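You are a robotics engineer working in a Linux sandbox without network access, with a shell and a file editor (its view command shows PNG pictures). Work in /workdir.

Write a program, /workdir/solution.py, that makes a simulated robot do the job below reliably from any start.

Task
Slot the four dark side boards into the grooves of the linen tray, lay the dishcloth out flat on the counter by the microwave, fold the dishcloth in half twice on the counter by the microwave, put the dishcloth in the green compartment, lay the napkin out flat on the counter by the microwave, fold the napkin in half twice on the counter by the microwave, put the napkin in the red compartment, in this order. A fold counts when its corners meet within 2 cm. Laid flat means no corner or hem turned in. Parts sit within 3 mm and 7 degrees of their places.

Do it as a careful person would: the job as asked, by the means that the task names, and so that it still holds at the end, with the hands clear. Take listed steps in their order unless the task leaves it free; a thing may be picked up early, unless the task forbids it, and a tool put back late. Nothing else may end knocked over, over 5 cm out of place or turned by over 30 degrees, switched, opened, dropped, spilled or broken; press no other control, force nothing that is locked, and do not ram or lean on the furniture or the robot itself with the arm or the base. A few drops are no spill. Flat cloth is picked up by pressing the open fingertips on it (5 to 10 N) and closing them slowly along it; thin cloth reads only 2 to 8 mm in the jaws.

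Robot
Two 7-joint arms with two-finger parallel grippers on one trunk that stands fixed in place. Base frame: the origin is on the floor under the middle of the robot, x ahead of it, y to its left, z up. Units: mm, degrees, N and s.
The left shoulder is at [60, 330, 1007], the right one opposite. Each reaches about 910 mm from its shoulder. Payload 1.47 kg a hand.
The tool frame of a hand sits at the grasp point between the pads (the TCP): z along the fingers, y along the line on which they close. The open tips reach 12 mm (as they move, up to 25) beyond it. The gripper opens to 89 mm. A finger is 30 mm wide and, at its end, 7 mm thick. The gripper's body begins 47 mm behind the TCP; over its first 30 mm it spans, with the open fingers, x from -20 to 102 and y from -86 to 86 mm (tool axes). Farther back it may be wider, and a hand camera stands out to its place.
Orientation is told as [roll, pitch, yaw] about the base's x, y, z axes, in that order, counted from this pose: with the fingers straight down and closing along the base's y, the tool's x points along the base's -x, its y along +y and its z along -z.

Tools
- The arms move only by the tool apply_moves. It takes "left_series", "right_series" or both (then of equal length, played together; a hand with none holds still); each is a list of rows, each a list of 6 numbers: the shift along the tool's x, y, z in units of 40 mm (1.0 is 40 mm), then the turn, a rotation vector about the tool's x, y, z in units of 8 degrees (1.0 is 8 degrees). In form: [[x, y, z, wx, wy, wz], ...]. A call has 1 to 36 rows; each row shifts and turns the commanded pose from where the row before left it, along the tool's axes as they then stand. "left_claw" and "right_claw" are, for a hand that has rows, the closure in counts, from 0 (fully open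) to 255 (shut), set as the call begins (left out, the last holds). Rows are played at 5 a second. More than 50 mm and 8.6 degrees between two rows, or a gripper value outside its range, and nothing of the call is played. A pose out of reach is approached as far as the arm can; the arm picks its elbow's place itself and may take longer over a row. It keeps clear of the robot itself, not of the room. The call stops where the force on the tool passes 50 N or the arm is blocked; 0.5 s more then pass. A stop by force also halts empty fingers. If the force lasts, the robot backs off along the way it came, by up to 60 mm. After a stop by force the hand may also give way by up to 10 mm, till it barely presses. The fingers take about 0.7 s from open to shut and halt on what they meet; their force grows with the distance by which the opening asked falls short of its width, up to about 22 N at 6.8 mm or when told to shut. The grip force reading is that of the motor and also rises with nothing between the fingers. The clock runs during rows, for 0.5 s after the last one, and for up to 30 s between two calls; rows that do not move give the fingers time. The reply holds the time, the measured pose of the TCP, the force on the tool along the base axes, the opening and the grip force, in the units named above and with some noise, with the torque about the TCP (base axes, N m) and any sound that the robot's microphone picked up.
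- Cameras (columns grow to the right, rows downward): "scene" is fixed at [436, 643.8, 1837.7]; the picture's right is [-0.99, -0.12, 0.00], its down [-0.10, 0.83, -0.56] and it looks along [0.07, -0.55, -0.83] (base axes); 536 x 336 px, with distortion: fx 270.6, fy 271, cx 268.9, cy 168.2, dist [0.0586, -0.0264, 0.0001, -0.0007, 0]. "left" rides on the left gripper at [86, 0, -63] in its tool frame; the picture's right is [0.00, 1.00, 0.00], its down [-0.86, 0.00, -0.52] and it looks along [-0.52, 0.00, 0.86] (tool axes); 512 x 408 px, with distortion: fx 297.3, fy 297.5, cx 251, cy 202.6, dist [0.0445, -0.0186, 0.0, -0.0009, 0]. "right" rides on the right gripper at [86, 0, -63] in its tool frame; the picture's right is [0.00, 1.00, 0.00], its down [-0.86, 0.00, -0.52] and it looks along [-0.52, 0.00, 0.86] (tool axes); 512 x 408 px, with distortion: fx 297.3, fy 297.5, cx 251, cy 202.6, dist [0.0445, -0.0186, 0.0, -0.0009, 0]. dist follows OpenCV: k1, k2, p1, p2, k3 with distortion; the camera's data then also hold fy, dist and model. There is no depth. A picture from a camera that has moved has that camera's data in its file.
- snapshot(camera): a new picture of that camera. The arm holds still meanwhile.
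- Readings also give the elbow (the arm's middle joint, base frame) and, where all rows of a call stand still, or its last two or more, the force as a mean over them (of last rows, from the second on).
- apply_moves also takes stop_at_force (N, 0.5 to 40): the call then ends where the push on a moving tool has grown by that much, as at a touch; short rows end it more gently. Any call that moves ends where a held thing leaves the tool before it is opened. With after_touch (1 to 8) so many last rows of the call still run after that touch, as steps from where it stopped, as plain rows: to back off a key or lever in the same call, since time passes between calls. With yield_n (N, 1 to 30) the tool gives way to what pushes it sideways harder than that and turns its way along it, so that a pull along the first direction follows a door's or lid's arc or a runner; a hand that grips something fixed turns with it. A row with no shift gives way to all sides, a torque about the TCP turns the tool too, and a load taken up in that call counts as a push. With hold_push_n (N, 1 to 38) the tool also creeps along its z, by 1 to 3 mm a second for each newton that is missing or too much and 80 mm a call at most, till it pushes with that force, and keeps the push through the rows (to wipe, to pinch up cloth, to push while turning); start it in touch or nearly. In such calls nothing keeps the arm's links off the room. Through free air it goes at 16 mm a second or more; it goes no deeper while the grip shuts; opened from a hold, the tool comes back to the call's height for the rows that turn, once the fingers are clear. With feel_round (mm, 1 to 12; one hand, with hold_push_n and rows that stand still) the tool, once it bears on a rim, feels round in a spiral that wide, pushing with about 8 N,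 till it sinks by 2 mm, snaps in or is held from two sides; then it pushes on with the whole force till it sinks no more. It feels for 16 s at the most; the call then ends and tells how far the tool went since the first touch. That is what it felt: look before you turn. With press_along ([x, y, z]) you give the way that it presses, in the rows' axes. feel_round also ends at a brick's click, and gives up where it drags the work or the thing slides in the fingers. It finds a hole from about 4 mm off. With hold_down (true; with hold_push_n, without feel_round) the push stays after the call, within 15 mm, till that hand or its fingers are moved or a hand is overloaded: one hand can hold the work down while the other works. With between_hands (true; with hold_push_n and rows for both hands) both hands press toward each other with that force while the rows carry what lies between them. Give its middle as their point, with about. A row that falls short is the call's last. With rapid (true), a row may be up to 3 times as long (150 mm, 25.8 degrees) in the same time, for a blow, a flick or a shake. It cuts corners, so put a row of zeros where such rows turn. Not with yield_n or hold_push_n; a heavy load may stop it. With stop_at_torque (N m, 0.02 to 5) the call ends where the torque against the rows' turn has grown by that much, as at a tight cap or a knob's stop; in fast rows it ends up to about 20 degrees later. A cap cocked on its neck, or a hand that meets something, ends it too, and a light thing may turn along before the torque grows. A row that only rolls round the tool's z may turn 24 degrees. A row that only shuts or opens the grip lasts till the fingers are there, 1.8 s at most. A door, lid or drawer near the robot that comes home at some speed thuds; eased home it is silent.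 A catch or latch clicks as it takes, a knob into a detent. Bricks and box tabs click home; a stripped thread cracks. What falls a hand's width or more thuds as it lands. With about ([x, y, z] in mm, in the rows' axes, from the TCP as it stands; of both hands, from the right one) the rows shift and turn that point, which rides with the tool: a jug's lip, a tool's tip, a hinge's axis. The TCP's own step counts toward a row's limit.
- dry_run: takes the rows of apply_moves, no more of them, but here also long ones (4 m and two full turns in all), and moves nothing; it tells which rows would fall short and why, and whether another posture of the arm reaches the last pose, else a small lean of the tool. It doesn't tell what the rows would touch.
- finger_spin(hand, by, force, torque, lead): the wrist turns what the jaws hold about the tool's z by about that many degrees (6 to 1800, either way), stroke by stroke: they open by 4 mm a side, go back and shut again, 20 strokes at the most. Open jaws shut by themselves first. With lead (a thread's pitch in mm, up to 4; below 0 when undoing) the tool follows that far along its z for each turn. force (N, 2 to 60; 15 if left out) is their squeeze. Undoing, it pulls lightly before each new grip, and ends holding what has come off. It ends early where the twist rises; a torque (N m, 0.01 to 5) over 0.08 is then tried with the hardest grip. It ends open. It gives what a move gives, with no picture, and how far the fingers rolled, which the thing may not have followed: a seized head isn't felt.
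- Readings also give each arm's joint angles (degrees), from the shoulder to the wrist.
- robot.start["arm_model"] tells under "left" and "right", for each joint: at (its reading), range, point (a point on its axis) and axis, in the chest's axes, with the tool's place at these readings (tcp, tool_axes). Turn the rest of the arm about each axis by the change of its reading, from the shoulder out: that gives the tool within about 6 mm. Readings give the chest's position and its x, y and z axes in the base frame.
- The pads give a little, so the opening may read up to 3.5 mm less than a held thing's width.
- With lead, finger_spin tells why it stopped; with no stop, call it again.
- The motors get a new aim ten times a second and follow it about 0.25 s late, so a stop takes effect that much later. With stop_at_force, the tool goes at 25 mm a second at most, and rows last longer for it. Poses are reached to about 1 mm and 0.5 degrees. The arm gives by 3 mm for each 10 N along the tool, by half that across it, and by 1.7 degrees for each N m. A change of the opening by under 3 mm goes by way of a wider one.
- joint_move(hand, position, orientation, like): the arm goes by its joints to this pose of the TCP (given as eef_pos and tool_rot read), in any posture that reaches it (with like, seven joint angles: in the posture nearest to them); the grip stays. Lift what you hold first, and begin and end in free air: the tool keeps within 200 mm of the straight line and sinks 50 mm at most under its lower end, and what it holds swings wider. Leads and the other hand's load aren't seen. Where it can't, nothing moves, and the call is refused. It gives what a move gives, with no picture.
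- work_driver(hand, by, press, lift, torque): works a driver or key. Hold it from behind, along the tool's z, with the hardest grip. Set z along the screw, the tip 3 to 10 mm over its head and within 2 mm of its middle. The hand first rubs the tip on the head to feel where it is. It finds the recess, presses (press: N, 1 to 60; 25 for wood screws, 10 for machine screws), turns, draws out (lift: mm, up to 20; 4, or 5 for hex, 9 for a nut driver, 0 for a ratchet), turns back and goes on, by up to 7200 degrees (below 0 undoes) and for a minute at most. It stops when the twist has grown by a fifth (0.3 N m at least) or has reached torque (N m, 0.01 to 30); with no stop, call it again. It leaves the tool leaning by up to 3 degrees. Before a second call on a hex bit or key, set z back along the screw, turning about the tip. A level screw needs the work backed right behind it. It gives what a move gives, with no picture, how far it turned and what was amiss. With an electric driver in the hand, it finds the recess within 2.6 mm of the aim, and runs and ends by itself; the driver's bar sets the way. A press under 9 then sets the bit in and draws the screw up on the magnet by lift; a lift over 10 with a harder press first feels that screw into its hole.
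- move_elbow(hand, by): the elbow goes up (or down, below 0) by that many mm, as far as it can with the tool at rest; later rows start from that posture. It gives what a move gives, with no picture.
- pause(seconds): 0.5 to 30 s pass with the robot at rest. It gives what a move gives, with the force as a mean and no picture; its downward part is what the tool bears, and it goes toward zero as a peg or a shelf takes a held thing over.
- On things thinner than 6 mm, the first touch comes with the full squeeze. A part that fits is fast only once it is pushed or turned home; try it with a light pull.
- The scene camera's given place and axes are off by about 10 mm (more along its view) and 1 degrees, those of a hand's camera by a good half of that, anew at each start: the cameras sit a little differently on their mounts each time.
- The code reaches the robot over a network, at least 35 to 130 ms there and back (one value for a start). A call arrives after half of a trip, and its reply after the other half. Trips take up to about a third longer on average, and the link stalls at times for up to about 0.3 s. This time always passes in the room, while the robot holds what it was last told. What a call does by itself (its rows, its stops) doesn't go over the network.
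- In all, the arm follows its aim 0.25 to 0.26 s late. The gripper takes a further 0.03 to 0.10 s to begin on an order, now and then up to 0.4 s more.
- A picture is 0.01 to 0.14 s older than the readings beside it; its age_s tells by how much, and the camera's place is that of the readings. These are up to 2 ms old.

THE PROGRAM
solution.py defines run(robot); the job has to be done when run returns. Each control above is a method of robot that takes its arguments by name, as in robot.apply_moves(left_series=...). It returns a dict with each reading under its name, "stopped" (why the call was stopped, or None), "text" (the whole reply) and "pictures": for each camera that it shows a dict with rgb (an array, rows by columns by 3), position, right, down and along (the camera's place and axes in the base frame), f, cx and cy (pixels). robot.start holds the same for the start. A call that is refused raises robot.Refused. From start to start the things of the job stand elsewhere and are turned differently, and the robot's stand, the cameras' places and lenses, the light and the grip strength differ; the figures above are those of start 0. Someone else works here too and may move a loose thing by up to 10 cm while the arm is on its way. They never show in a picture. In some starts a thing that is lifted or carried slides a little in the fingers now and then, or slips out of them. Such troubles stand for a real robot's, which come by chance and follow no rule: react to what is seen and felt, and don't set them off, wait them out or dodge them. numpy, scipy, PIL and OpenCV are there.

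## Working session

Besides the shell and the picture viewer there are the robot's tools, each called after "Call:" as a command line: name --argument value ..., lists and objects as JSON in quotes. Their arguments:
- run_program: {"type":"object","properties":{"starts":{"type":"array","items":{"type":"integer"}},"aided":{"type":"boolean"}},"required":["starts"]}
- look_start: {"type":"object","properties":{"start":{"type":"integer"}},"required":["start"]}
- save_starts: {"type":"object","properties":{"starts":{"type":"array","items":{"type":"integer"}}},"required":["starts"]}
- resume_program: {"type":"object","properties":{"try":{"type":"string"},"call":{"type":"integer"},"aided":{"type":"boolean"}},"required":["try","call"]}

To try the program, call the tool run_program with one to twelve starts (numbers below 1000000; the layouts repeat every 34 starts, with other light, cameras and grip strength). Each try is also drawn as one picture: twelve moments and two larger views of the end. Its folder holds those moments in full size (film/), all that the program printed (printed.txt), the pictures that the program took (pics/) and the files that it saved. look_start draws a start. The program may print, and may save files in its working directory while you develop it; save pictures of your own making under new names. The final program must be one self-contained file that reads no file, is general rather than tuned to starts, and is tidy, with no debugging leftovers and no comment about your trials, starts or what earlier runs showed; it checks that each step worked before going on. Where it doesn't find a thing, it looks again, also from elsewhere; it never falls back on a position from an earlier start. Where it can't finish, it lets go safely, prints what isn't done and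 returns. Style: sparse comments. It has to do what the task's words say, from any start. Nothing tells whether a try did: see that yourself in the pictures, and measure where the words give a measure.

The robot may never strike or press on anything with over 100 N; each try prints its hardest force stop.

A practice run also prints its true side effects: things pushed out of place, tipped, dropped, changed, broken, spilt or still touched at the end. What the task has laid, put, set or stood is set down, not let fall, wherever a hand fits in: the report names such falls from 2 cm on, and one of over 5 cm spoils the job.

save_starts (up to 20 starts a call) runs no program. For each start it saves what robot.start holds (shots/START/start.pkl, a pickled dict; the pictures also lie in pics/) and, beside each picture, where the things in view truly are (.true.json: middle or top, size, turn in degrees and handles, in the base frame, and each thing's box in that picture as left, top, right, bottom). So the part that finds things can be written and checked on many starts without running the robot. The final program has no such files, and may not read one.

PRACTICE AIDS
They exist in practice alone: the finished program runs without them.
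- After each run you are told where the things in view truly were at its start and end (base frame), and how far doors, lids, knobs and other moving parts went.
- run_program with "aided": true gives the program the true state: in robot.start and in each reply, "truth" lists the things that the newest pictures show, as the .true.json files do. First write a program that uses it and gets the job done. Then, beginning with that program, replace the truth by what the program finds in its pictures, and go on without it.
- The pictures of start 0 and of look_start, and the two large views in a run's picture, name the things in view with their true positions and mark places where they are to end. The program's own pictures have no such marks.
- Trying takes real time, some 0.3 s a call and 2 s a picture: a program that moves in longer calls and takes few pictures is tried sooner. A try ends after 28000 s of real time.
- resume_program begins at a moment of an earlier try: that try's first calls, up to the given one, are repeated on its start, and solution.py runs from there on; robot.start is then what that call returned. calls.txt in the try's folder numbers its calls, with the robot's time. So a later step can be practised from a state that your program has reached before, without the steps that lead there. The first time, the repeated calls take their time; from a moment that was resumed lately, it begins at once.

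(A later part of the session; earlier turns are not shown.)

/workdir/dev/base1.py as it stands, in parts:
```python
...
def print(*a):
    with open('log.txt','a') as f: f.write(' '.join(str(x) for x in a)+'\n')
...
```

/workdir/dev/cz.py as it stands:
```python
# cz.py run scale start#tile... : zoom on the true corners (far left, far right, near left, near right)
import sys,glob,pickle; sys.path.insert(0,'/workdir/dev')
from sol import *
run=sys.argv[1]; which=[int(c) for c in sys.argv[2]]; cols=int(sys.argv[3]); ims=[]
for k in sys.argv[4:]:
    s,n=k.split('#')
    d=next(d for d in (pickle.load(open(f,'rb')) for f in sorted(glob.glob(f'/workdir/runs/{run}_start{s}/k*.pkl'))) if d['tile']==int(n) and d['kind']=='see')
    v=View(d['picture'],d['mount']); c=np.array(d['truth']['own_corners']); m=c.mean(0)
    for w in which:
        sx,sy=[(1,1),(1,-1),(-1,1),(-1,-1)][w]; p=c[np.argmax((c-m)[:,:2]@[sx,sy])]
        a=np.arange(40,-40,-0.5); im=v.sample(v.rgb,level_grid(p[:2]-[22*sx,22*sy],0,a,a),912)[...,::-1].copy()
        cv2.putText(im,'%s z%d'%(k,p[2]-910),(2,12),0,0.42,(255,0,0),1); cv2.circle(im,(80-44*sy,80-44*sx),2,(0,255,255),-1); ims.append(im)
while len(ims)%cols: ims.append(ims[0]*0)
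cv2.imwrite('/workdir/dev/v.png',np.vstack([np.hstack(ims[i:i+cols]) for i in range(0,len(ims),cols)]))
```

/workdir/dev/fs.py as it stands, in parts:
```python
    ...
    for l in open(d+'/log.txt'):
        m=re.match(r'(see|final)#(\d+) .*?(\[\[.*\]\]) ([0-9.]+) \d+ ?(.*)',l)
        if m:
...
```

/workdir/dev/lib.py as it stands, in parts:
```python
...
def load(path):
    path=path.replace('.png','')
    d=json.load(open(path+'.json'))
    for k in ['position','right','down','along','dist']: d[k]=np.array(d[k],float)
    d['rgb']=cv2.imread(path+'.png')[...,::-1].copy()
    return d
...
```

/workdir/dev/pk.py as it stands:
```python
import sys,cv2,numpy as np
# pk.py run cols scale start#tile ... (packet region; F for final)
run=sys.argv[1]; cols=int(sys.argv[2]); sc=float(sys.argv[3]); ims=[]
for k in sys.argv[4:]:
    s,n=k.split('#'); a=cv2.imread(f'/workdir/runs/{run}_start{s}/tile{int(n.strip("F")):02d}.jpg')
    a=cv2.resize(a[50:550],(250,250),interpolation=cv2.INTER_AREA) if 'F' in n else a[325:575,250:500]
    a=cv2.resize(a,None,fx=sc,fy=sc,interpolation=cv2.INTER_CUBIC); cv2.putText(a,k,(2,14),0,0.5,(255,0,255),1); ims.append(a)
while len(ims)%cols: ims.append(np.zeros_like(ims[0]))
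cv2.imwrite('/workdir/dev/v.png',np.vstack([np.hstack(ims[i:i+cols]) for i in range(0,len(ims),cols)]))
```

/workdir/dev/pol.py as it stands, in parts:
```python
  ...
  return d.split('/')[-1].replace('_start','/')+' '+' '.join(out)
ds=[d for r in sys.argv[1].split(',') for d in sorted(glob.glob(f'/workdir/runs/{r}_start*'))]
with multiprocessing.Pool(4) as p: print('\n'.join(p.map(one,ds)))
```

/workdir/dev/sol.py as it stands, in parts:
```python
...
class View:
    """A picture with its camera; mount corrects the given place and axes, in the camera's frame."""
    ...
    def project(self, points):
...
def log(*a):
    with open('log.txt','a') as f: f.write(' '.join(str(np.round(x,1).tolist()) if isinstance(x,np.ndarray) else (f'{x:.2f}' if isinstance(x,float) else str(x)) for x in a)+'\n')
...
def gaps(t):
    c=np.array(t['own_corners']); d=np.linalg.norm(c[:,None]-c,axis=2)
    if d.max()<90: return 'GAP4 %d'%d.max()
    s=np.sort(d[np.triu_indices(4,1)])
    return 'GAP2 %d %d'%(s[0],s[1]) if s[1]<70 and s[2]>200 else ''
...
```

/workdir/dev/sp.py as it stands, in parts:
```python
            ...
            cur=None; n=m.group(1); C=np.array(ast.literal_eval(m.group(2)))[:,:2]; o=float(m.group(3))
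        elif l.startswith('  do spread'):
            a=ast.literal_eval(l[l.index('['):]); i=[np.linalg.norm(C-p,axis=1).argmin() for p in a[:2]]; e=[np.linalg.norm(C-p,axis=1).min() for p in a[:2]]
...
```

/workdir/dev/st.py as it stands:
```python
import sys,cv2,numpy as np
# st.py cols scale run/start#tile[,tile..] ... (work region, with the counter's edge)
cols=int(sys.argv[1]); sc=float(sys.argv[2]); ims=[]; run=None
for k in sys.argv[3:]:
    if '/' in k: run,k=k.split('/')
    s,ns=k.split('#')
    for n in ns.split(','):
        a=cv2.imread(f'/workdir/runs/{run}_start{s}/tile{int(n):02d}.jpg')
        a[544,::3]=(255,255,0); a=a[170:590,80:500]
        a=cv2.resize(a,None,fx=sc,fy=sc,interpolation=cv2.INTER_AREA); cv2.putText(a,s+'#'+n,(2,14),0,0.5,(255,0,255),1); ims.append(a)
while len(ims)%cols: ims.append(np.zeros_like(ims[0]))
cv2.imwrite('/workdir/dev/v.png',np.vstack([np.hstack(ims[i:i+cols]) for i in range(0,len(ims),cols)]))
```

View /workdir/dev/v.png

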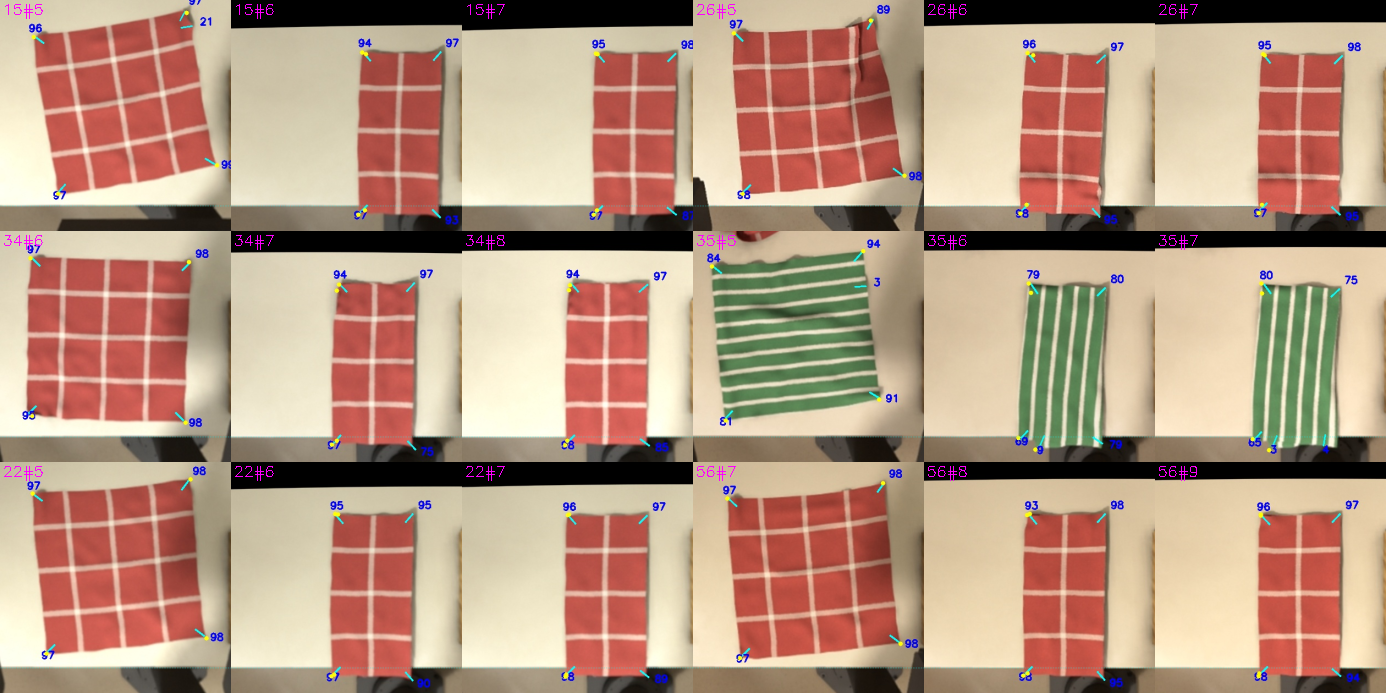

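```bash
cd /workdir && grep -E "^see#(9|1[0-6]) |hem|w shut|edge" runs/051_start22/log.txt | cut -c1-170 | head -34; grep -E "edge" runs/051_start{56,37,2,7}/log.txt; python3 dev/pk.py 051 6 0.9 22#9 22#10 22#11 22#12 22#13 22#16 56#11 56#12 56#14 37#11 37#14 7#12
```

```text
  edge 0.83 [359.5, 274.0] 0.04
  edge 0.78 [359.3, 500.0] -89.96
  hem left 14.00 18.00 13.98 14.00
  hem right 14.00 113.00 17.73 14.00
  w shut [[350, 285, 931], [351, 284, 928], [636, 280, 911], [635, 282, 911]] [2.5, 2.1] [[1, -1, 7], [0, 1, 2]] [4, 2]
see#9 t 186.30 20869 [[386, 291, 915], [388, 290, 912], [389, 284, 912], [392, 287, 911]] 0.27 926 GAP4 8
  hem left 20.00 18.00 -28.00 -99.00
  hem right 20.00 111.00 -31.00 -99.00
see#10 t 195.30 21083 [[346, 292, 914], [348, 291, 911], [349, 285, 911], [352, 288, 911]] 0.27 927 GAP4 8
  hem left 21.74 18.00 13.98 5.05
  hem right 21.74 113.59 15.21 4.00
see#11 t 200.90 21036 [[346, 292, 914], [348, 291, 911], [349, 285, 911], [352, 288, 911]] 0.27 926 GAP4 8
  hem left 22.00 18.00 14.00 5.81
  hem right 22.00 114.00 15.12 4.00
see#12 t 206.60 21036 [[345, 292, 914], [347, 291, 911], [348, 285, 911], [351, 288, 911]] 0.27 926 GAP4 8
  hem left 22.00 18.00 14.81 6.03
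  hem right 22.00 114.93 15.73 5.00
  w shut [[355, 292, 925], [355, 291, 922], [358, 285, 918], [355, 289, 907]] [2.4, 0.0] [[1, 0, 6], [0, 0, 0]] [4, 1]
MISHAP the hem was missed
see#13 t 230.90 21018 [[348, 291, 916], [350, 289, 912], [353, 284, 912], [355, 289, 911]] 0.26 925 GAP4 9
  hem left 23.00 18.00 10.86 0.61
  hem right 23.00 113.60 8.00 -3.99
see#14 t 239.10 21066 [[344, 293, 915], [346, 291, 912], [349, 285, 912], [351, 290, 911]] 0.26 925 GAP4 9
  hem left 24.00 18.00 14.93 5.00
  hem right 24.00 114.94 13.97 2.00
see#15 t 244.80 21029 [[344, 293, 915], [345, 291, 912], [349, 285, 911], [351, 290, 911]] 0.26 925 GAP4 10
  hem left 24.00 18.00 14.98 5.00
  hem right 24.00 114.93 14.00 2.81
see#16 t 250.40 21012 [[344, 293, 915], [345, 291, 911], [349, 285, 911], [350, 290, 911]] 0.26 925 GAP4 10
  hem left 25.00 18.00 14.98 5.00
  hem right 25.00 115.87 13.02 2.63
  w shut [[352, 293, 929], [353, 291, 926], [355, 286, 922], [357, 291, 919]] [2.9, 0.1] [[2, -1, 11], [0, 0, 0]] [5, 1]
MISHAP the hem was missed
  hem left 26.01 18.00 14.00 1.84
runs/051_start56/log.txt:  edge 0.87 [359.9, 273.9] 0.02
runs/051_start56/log.txt:  edge 0.81 [359.8, 498.9] -89.98
runs/051_start37/log.txt:  edge 0.81 [411.3, 323.7] 0.32
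runs/051_start37/log.txt:  edge 0.79 [410.0, 548.7] -89.68
runs/051_start2/log.txt:  edge 0.89 [360.0, 274.8] -0.01
runs/051_start2/log.txt:  edge 0.83 [360.0, 498.8] -90.01
runs/051_start7/log.txt:  edge 0.88 [410.1, 323.9] 0.14
runs/051_start7/log.txt:  edge 0.87 [409.6, 548.9] -89.86
```

View /workdir/dev/v.png

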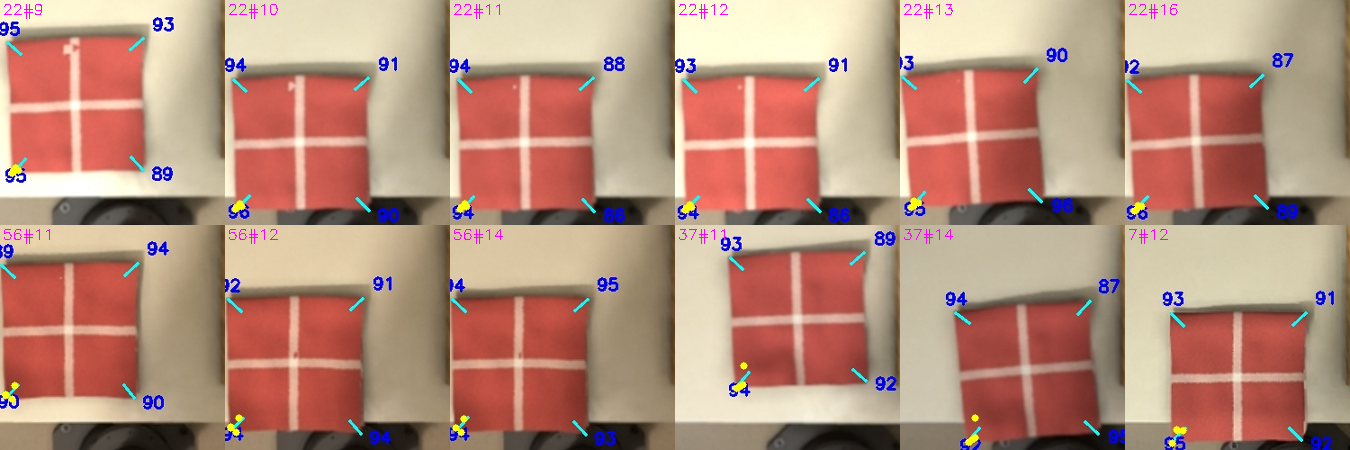

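```bash
cd /workdir && python3 dev/cz.py 051 0123 8 15#5 26#5 34#6 22#5 2#5 56#7 7#7 37#7 && cp dev/v.png /tmp/a.png && python3 - <<'P'
import cv2,numpy as np
ims=[]
for s in (15,26,34,22):
    a=cv2.imread(f'/workdir/runs/051_start{s}/w01.jpg'); a=cv2.resize(a[100:400,90:420],(320,290)); cv2.putText(a,str(s),(2,14),0,.5,(255,0,255)); ims.append(a)
cv2.imwrite('/workdir/dev/v.png',np.vstack([cv2.imread('/tmp/a.png'),np.hstack(ims)]))
P
for s in 15 26 34 2 56 7; do grep -E -B3 "w shut" runs/051_start$s/log.txt | grep -v hem | cut -c1-150 | head -2; done
```

```text
see#7 t 165.10 41664 [[294, 285, 910], [302, 279, 898], [586, 277, 911], [587, 280, 911]] 0.50 924 GAP2 3 15
  w shut [[300, 285, 925], [302, 277, 895], [580, 269, 911], [580, 272, 912]] [1.3, 8.8] [[0, 0, -1], [0, 1, 3]] [1, 3]
see#7 t 161.30 41413 [[348, 286, 904], [363, 280, 911], [635, 275, 911], [637, 278, 911]] 0.50 926 GAP2 3 17
  w shut [[352, 288, 923], [360, 281, 910], [635, 275, 911], [637, 278, 911]] [1.6, 2.1] [[0, 0, 3], [1, 0, 6]] [2, 6]
see#8 t 175.00 41498 [[346, 287, 910], [354, 283, 898], [637, 277, 921], [628, 279, 917]] 0.51 921 GAP2 10 14
  w shut [[352, 286, 925], [352, 282, 898], [635, 277, 921], [625, 278, 917]] [1.9, 3.2] [[0, 1, 2], [1, 0, 3]] [1, 2]
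see#7 t 148.00 41872 [[347, 286, 911], [350, 283, 899], [639, 279, 911], [639, 282, 911]] 0.50 924 GAP2 3 12
  w shut [[353, 285, 930], [353, 273, 927], [631, 273, 911], [631, 276, 911]] [3.9, 2.1] [[0, 0, 6], [0, 2, 0]] [4, 11]
STOP 188.80 stopped in row 1 (left hand): the held thing left the tool; the commanded pose is now the measured one
  w shut [[348, 283, 932], [360, 270, 911], [634, 283, 915], [632, 283, 915]] [2.2, 2.0] [[2, 0, 5], [0, 0, 1]] [2, 1]
see#9 t 197.80 41770 [[395, 294, 909], [400, 292, 898], [686, 282, 916], [677, 284, 914]] 0.50 921 GAP2 9 12
  w shut [[399, 292, 931], [408, 280, 913], [683, 285, 917], [673, 287, 914]] [4.1, 2.1] [[0, -1, 4], [-1, 0, 0]] [2, 2]
```

View /workdir/dev/v.png

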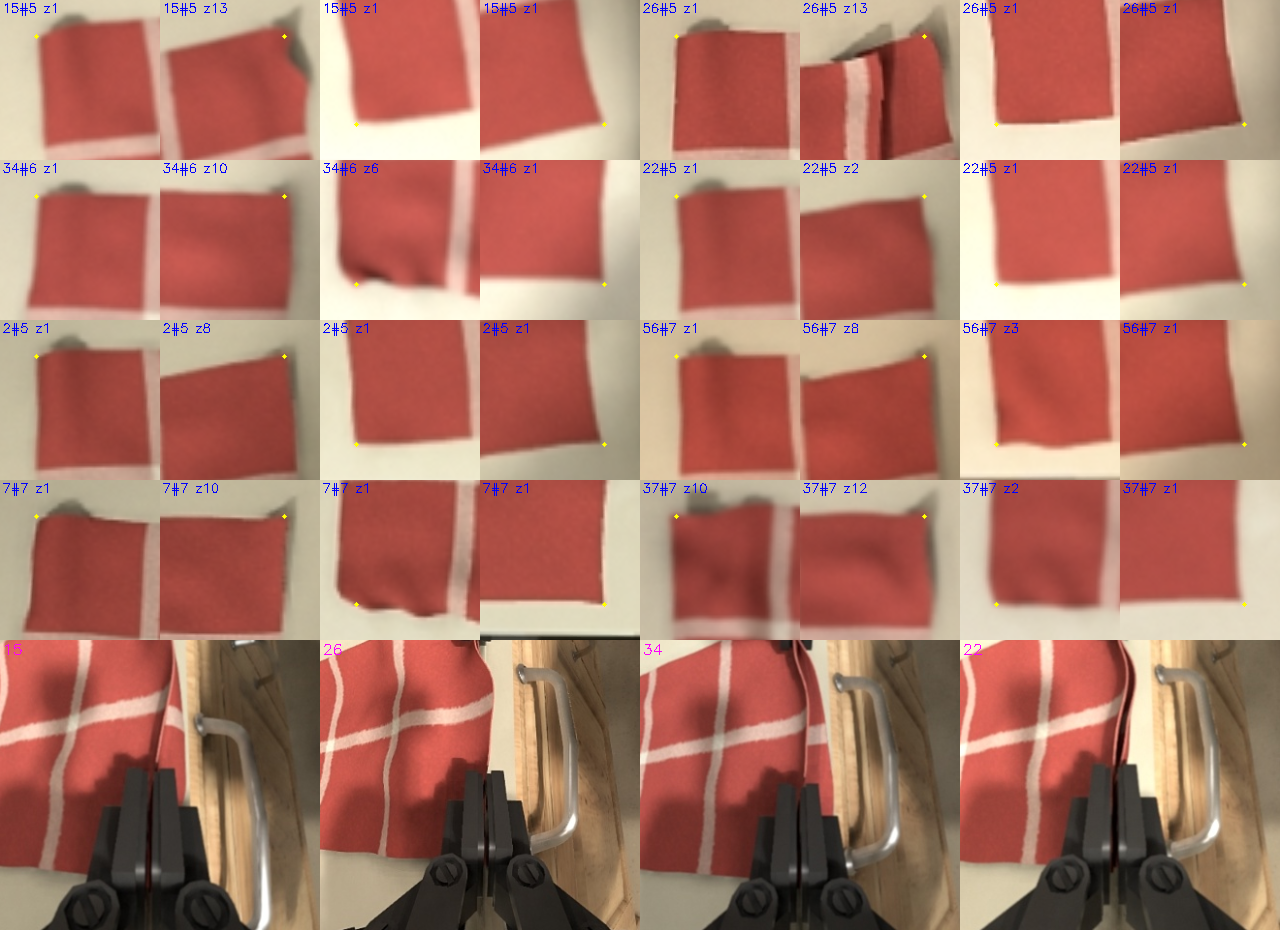

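```bash
cd /workdir && cat > dev/curl.py <<'P'
import sys,glob,re,ast,numpy as np
# curl.py runs : corner heights in the last flat state, with each corner's pinch history
for r in sys.argv[1].split(','):
  for d in sorted(glob.glob(f'/workdir/runs/{r}_start*')):
    H=['']*4; who={}
    for l in open(d+'/log.txt'):
        m=re.match(r'(see|final)#(\d+) .*?(\[\[.*\]\]) ([0-9.]+)',l)
        if m:
            C=np.array(ast.literal_eval(m.group(3))); n=m.group(2); who={}
            if m.group(1)=='final' or m.group(4)=='0.2': H=['']*4
        elif l.startswith(('  do drag','  do spread')):
            a=ast.literal_eval(l[l.index('['):]); k='D' if 'drag' in l else 'S'; who={}
            for h,p in zip('lr',a):
                if isinstance(p,list):
                    e=np.linalg.norm(C[:,:2]-p,axis=1)
                    if e.min()<25: who[h]=(e.argmin(),k+h+'(z%d)'%(C[e.argmin(),2]-910))
        elif l.startswith('shut') and l[5] in who:
            i,k=who[l[5]]; H[i]+=k+'%.1f'%float(re.search(r' w (\S+)',l).group(1))+' '
        elif l.startswith('  ends'):
            who={}; I=[np.argmax(C[:,:2]@w) for w in((1,1),(1,-1),(-1,1),(-1,-1))]
            print(r[1:]+'/'+d.split('start')[-1]+'#'+n,' | '.join('%s %d %s'%(t,C[i,2]-910,H[i]) for t,i in zip(('FL','FR','NL','NR'),I) if H[i] or C[i,2]>912))
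P
python3 dev/curl.py 049,051 | cut -c1-220; python3 dev/st.py 6 0.55 051/22#2,3,4 34#3,4,5 56#3,4,5 7#3,4,5
```

```text
49/15#4 FL 7 Sl(z5)2.5  | FR 1 Sr(z1)3.3  | NL 1 Dl(z1)3.0 
49/2#4 FL 1 Dl(z1)2.3 Sl(z1)2.5  | FR 4 Sr(z4)2.7 
49/22#4 FL 14 Sl(z1)3.2  | FR 1 Sr(z1)2.2  | NL 1 Sl(z19)2.7  | NR 8 
49/22#23 FL 1 Sl(z1)2.0  | FR 14 Dl(z3)3.9 Sr(z1)9.2 
49/26#4 FL 10 Sl(z4)3.7  | FR 1 Sr(z1)3.4  | NL 1 Dl(z1)2.7 
49/34#10 FL 1 Dl(z1)2.8 Dl(z1)2.7 Sl(z1)7.5 Sr(z1)9.5 Sl(z1)2.7  | FR 1 Sr(z3)7.4 Sl(z22)6.7 Sl(z1)2.8 Sl(z1)2.9 Sr(z1)3.1  | NR 11 
49/35#15 FL 1 Dl(z19)6.6 Sr(z1)2.6 Sl(z1)2.3  | FR 1 Sl(z1)3.1 Dl(z1)6.8 Sl(z1)10.2 Dl(z3)2.0 Sr(z1)2.0  | NL 7 Sr(z1)3.0 Sr(z1)3.2 Sr(z1)2.6 Sl(z1)2.8  | NR 9 Sr(z1)2.3 
49/37#14 FL 1 Dl(z1)2.6 Sr(z1)8.3 Dl(z1)3.8 Sl(z1)3.1  | FR 1 Sr(z1)2.7 Sr(z1)2.0  | NL 1 Sl(z19)2.6 Sl(z3)3.0 Dl(z1)2.9  | NR 8 Dl(z3)0.6 Dl(z1)2.0 
49/39#4 FL 8 Sl(z5)2.3  | FR 1 Sr(z1)2.7  | NL 2 Dl(z1)3.8 
49/48#17 FL 1 Sr(z1)1.9 Sr(z1)3.7 Sr(z1)2.6  | FR 9 Dl(z3)2.1 Sr(z17)1.8  | NL 5 Sl(z1)2.7  | NR 4 Sl(z19)4.7 Sl(z20)2.4 Sl(z1)2.8 
49/7#4 FL 9 Sl(z4)2.8  | FR 1 Sr(z1)3.1  | NL 1 Dl(z1)3.9 
51/15#5 FL 1 Sl(z1)2.0  | FR 13 Dl(z3)3.1 Sr(z1)1.9 
51/2#5 FL 1 Sl(z1)2.3  | FR 8 Dl(z3)2.0 Sr(z1)8.1 
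51/22#5 FL 1 Sl(z1)3.8  | FR 2 Dl(z3)2.7 Sr(z1)2.4 
51/26#5 FL 1 Sl(z1)2.8  | FR 13 Dl(z3)2.0 Sr(z1)2.1 
51/34#6 FL 1 Sr(z1)2.0 Sl(z1)2.2  | FR 10 Dl(z3)2.2 Sr(z11)2.3  | NL 6 Sl(z1)3.0 
51/35#5 FL 1 Sl(z1)2.8  | NL 1 Dl(z19)6.5 Dl(z1)2.7  | NR 2 Sr(z1)3.1 
51/37#7 FL 10 Sr(z1)2.4 Sl(z12)3.4  | FR 12 Dl(z3)0.2 Dl(z1)2.8 Sr(z12)2.0  | NL 2 Sl(z1)2.8 
51/39#6 FL 1 Sr(z1)2.0 Sl(z1)2.1  | FR 11 Dl(z3)2.9 Sr(z15)3.4  | NL 1 Sl(z1)3.5 
51/56#7 FL 1 Sl(z1)2.2  | FR 8 Dl(z3)2.5 Dl(z1)2.5 Sr(z1)1.9  | NL 3 Dl(z1)3.5 
51/7#7 FL 1 Sr(z1)1.8 Sl(z2)2.2  | FR 10 Dl(z3)0.4 Dl(z1)1.3 Sr(z10)2.0  | NL 1 Sl(z1)6.3 
```

View /workdir/dev/v.png

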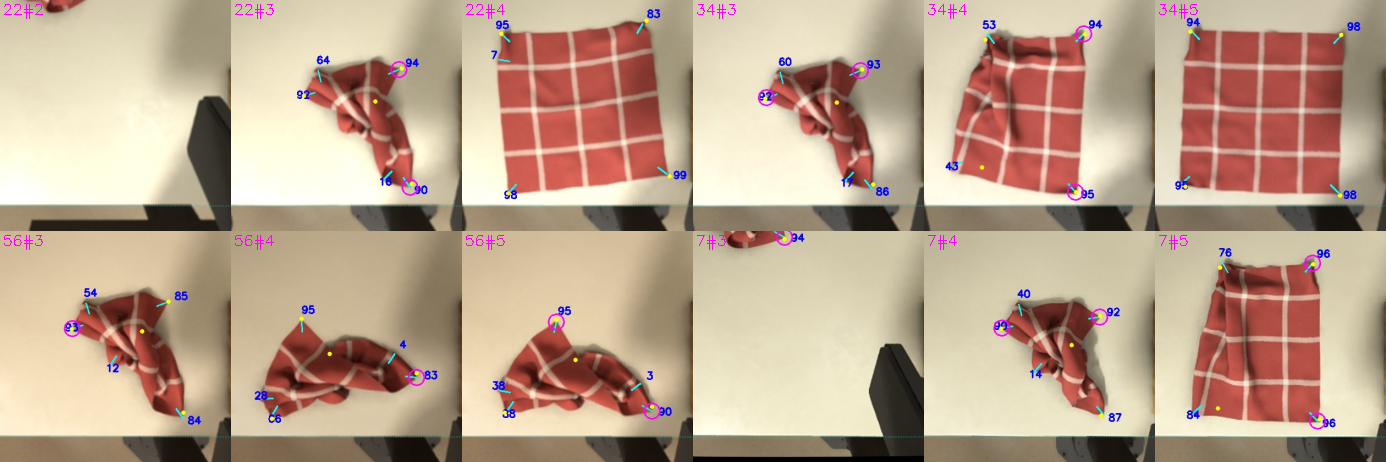

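```bash
cd /workdir && cat > dev/raw.py <<'P'
# raw.py run cols start:kind:index ... : raw crops round the true corners
import sys,glob,pickle; sys.path.insert(0,'/workdir/dev')
from sol import *
run=sys.argv[1]; cols=int(sys.argv[2]); ims=[]
for k in sys.argv[3:]:
    s,kind,n=k.split(':'); D=[d for d in (pickle.load(open(f,'rb')) for f in sorted(glob.glob(f'/workdir/runs/{run}_start{s}/k*.pkl'))) if d['kind']==kind]
    d=next(d for d in D if d['tile']==int(n)) if kind=='see' else D[int(n)]
    v=View(d['picture'],d['mount']); c=np.array(d['truth']['own_corners']); m=c[np.argmin(np.linalg.norm(c-v.origin,axis=1))]; px=v.project(c); p=v.project(m); r=45*297/np.linalg.norm(m-v.origin); z=125/r
    im=cv2.warpAffine(v.rgb[...,::-1],np.array([[z,0,125-z*p[0]],[0,z,125-z*p[1]]]),(250,250),flags=cv2.INTER_CUBIC)
    for i,q in enumerate((px-p)*z+125): cv2.circle(im,tuple(map(int,q)),2,(0,255,255),-1); cv2.putText(im,str(i),(int(q[0])+3,int(q[1])),0,.4,(255,255,0))
    cv2.putText(im,k,(2,12),0,0.45,(255,0,255),1); ims.append(im); print(k,c.astype(int).tolist())
while len(ims)%cols: ims.append(ims[0]*0)
cv2.imwrite('/workdir/dev/v.png',np.vstack([np.hstack(ims[i:i+cols]) for i in range(0,len(ims),cols)]))
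P
python3 dev/raw.py 051 5 7:shut:0 7:laid:0 7:see:11 7:shut:1 7:final:0 39:shut:0 39:laid:0 39:see:10 39:shut:1 39:final:0 56:shut:0 56:laid:0 56:shut:1 37:shut:1 37:final:0
```

```text
7:shut:0 [[399, 292, 931], [408, 280, 913], [683, 285, 917], [673, 287, 914]]
7:laid:0 [[458, 300, 946], [469, 288, 929], [449, 295, 918], [454, 293, 918]]
7:see:11 [[448, 297, 932], [455, 290, 916], [449, 296, 912], [452, 297, 913]]
7:shut:1 [[399, 300, 929], [407, 288, 917], [407, 294, 915], [399, 296, 913]]
7:final:0 [[483, 65, 934], [490, 63, 926], [493, 63, 927], [568, -30, 927]]
39:shut:0 [[300, 290, 935], [311, 283, 914], [578, 293, 911], [568, 297, 911]]
39:laid:0 [[350, 312, 946], [362, 303, 927], [342, 309, 916], [348, 312, 919]]
39:see:10 [[340, 313, 931], [351, 306, 916], [342, 309, 916], [347, 313, 918]]
39:shut:1 [[303, 309, 934], [312, 298, 916], [305, 303, 926], [306, 310, 923]]
39:final:0 [[382, 76, 937], [397, 62, 930], [377, 70, 930], [381, 75, 931]]
56:shut:0 [[348, 283, 932], [360, 270, 911], [634, 283, 915], [632, 283, 915]]
56:laid:0 [[397, 297, 946], [410, 284, 925], [387, 291, 913], [392, 295, 917]]
56:shut:1 [[355, 299, 926], [365, 285, 911], [354, 290, 921], [353, 296, 910]]
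37:shut:1 [[399, 275, 941], [415, 272, 915], [404, 266, 930], [403, 271, 931]]
37:final:0 [[477, 65, 934], [508, 63, 931], [485, 62, 932], [482, 66, 933]]
```

View /workdir/dev/v.png

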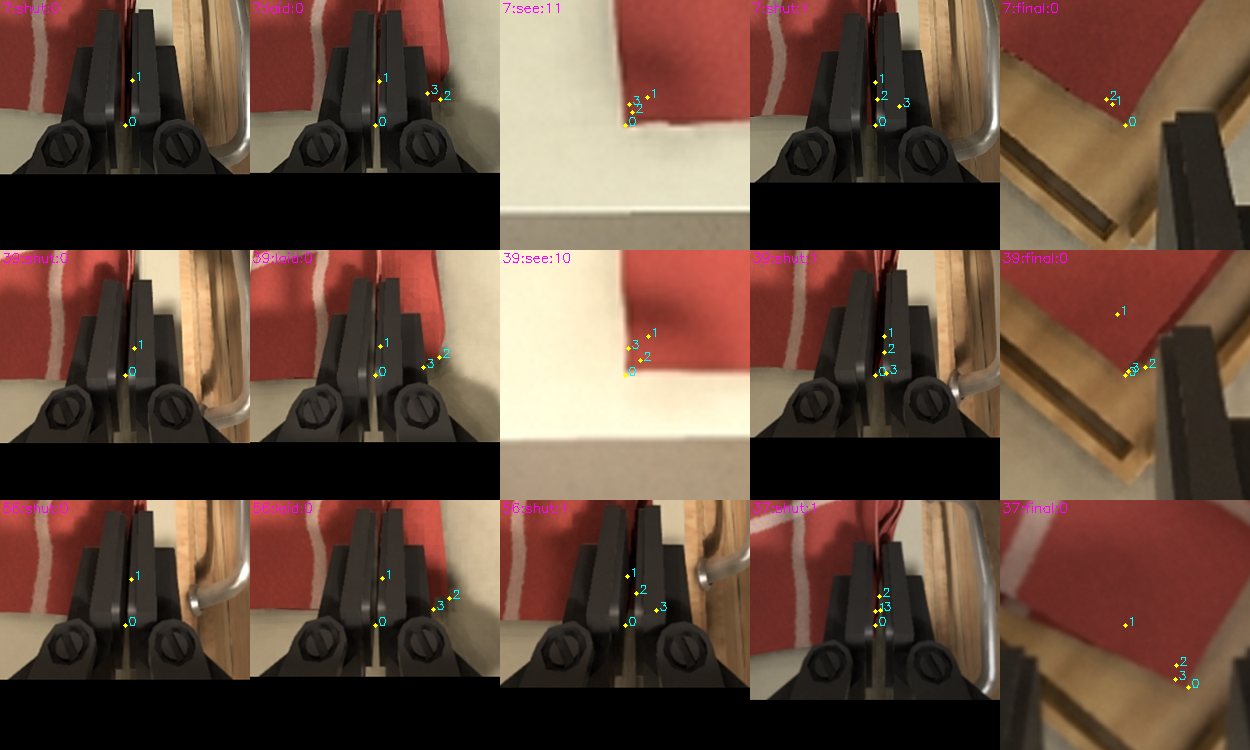

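```bash
cd /workdir && python3 dev/st.py 7 0.47 051/48#1,2,3,4,5,6,7 67#1,2,3,4,5,6,7 35#1,2,3,4 67#8,9,10; grep -E "SHORT|STOP|taut|  do " runs/051_start67/log.txt | cut -c1-215;  grep -E "taut|  do " runs/051_start48/log.txt | cut -c1-100 | head -11
```

```text
  do drag 0.31 [[519.0, 268.0], -1.0, 1.0]
  do spread 0.26 [[404.0, 506.0], [637.0, 414.0], -1.0]
  do drag 0.23 [[637.0, 414.0], 1.0, 1.0]
  do spread 0.07 [[427.0, 542.0], [574.0, 298.0], 1.0]
SHORT [378.0, 361.0, 1195.0, 288.0, 0.0, 0.0] l t 53.90 rt 326 [379.8, 386.3, 1167.3, 270.9, 0.0, 0.0] F [0.7, -0.5, -1.3] w 2.80 9.40 q [-9, -26, -1, 109, 0, 97, 81]
SHORT [566.0, 408.0, 1191.0, -72.0, 40.0, 58.0] r t 53.90 rt 326 [578.6, 387.9, 1155.2, -86.8, 41.0, 56.5] F [0.8, 0.0, 0.4] w 3.20 17.30 q [52, 63, 6, 27, -9, 20, -36]
STOP 53.90 the left hand fell short
  do spread 0.24 [[616.0, 428.0], [354.0, 422.0], 1.0]
  taut 259.72 [4.2, 3.4] [[-1.0, -0.0, 0.0], [1.0, 0.0, -1.0]]
  do spread 9.00 [[423.0, 220.0], [656.0, 314.0], -1]
  do spread 0.30 [[523.0, 432.0], [656.0, 314.0], -1.0]
  taut 237.62 [2.5, 2.6] [[0.0, -2.0, 0.0], [0.0, 2.0, -0.0]]
  do spread 0.47 [[670.0, 471.0], [673.0, 265.0], -1.0]
  taut 252.62 [2.7, 3.5] [[0.0, -3.0, 0.0], [0.0, 1.0, -1.0]]
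  do spread 0.27 [[398.0, 411.0], [431.0, 228.0], 1.0]
STOP 175.80 stopped in row 19 (left hand): the force on the tool passed its limit at 63 N (the readings are from after the stop) (hand on the other arm); the commanded pose is now the measured one
SHORT [460.0, -390.0, 1177.0, -180.0, 0.0, 0.0] r t 186.90 rt 881 [468.0, -383.3, 1163.0, -179.6, 2.4, 1.1] F [-0.3, -1.3, -0.5] w 70.20 0.10 q [-112, 28, 125, 97, -22, 97, 12]
  do drag 0.23 [[366.0, 330.0], -1.0, -1.0]
  do spread 0.14 [[629.0, 360.0], [388.0, 242.0], -1.0]
  taut 290.00 [3.0, 2.4] [[0.0, -1.0, -0.0], [-0.0, -0.0, -0.0]]
  do drag 0.33 [[547.0, 187.0], -1.0, 1.0]
  do spread 0.26 [[380.0, 376.0], [495.0, 223.0], -1.0]
  taut 290.00 [2.4, 3.3] [[1.0, -0.0, -0.0], [-1.0, -0.0, 0.0]]
  do spread 0.42 [[619.0, 385.0], [649.0, 135.0], -1.0]
  taut 290.00 [4.0, 2.8] [[-0.0, 1.0, 0.0], [-1.0, -0.0, -0.0]]
  do spread 0.25 [[610.0, 355.0], [627.0, 87.0], -1.0]
  taut 290.00 [4.0, 2.9] [[0.0, 0.0, -0.0], [-0.0, 0.0, 0.0]]
  do drag 0.16 [[425.0, 264.0], -1.0, 1.0]
  do spread 0.29 [[559.0, 397.0], [503.0, 131.0], -1.0]
  taut 290.00 [3.1, 3.2] [[0.0, 0.0, -0.0], [-0.0, 0.0, 0.0]]
  do shake_out 3.28 [[582.0, 56.0]]
```

View /workdir/dev/v.png

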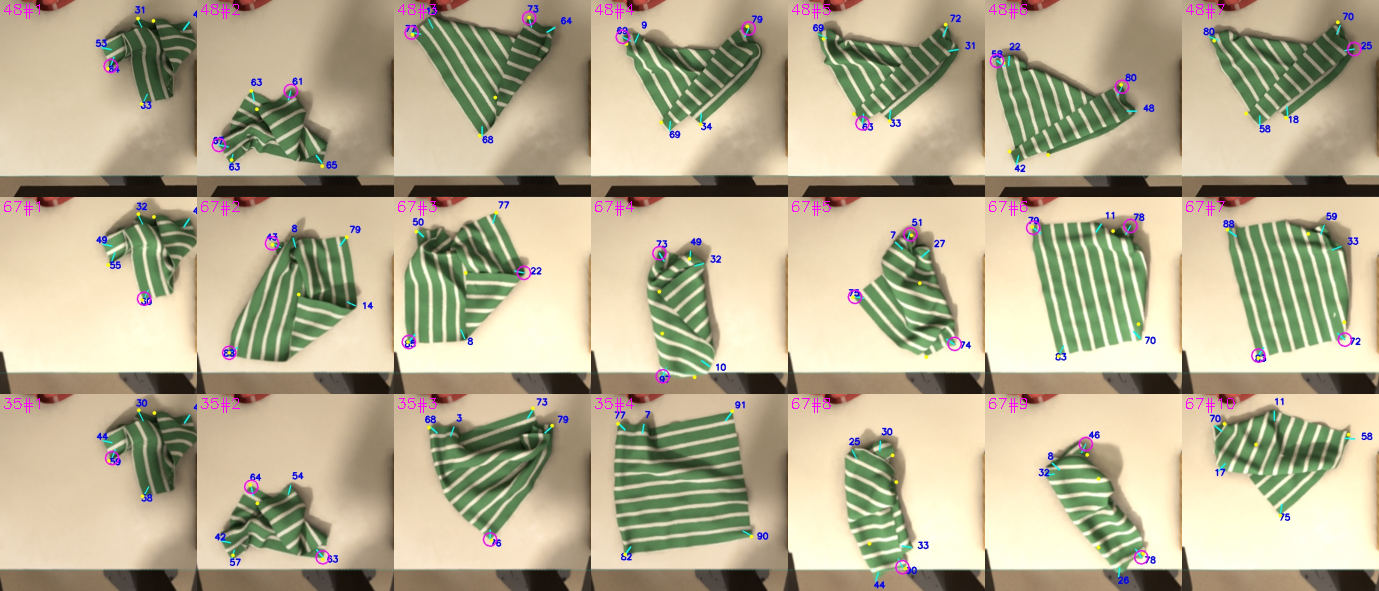

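```bash
cd /workdir && grep -B3 -A2 -m1 STOP runs/049_start37/log.txt | cut -c1-260; grep -B1 -A2 -m1 -i "blocked" runs/049_start37/calls.txt | cut -c1-300; grep -h SHORT runs/051_start2/log.txt | cut -c1-200
```

```text
shut l t 235.70 rt 739 [523.9, 432.1, 936.1, 253.7, 1.7, -0.5] F [-2.8, 0.0, 7.7] w 2.90 6.60 q [13, 2, -26, 120, 2, 56, 60]
see#5 t 242.10 38637 [[437, 450, 911], [436, 254, 917], [685, 182, 911], [439, 174, 911]] 0.53 950 
  do spread 0.07 [[687.0, 177.0], [438.0, 177.0], -1.0]
STOP 245.80 stopped in row 10 (right hand): the arm was blocked; the commanded pose is now the measured one
MISHAP stopped in row 10 (right hand): the arm was blocked; the commanded pose is now the measured one
see#6 t 253.90 38546 [[437, 450, 911], [436, 254, 917], [685, 182, 911], [439, 174, 911]] 0.53 950 
SHORT [460.0, -390.0, 1177.0, -180.0, 0.0, 0.0] r t 145.60 rt 682 [469.4, -389.3, 1186.0, -179.9, 0.0, -0.1] F [0.0, -0.5, -0.1] w 0.10 20.40 q [23, -9, -27, 89, -4, 99, -4]
```

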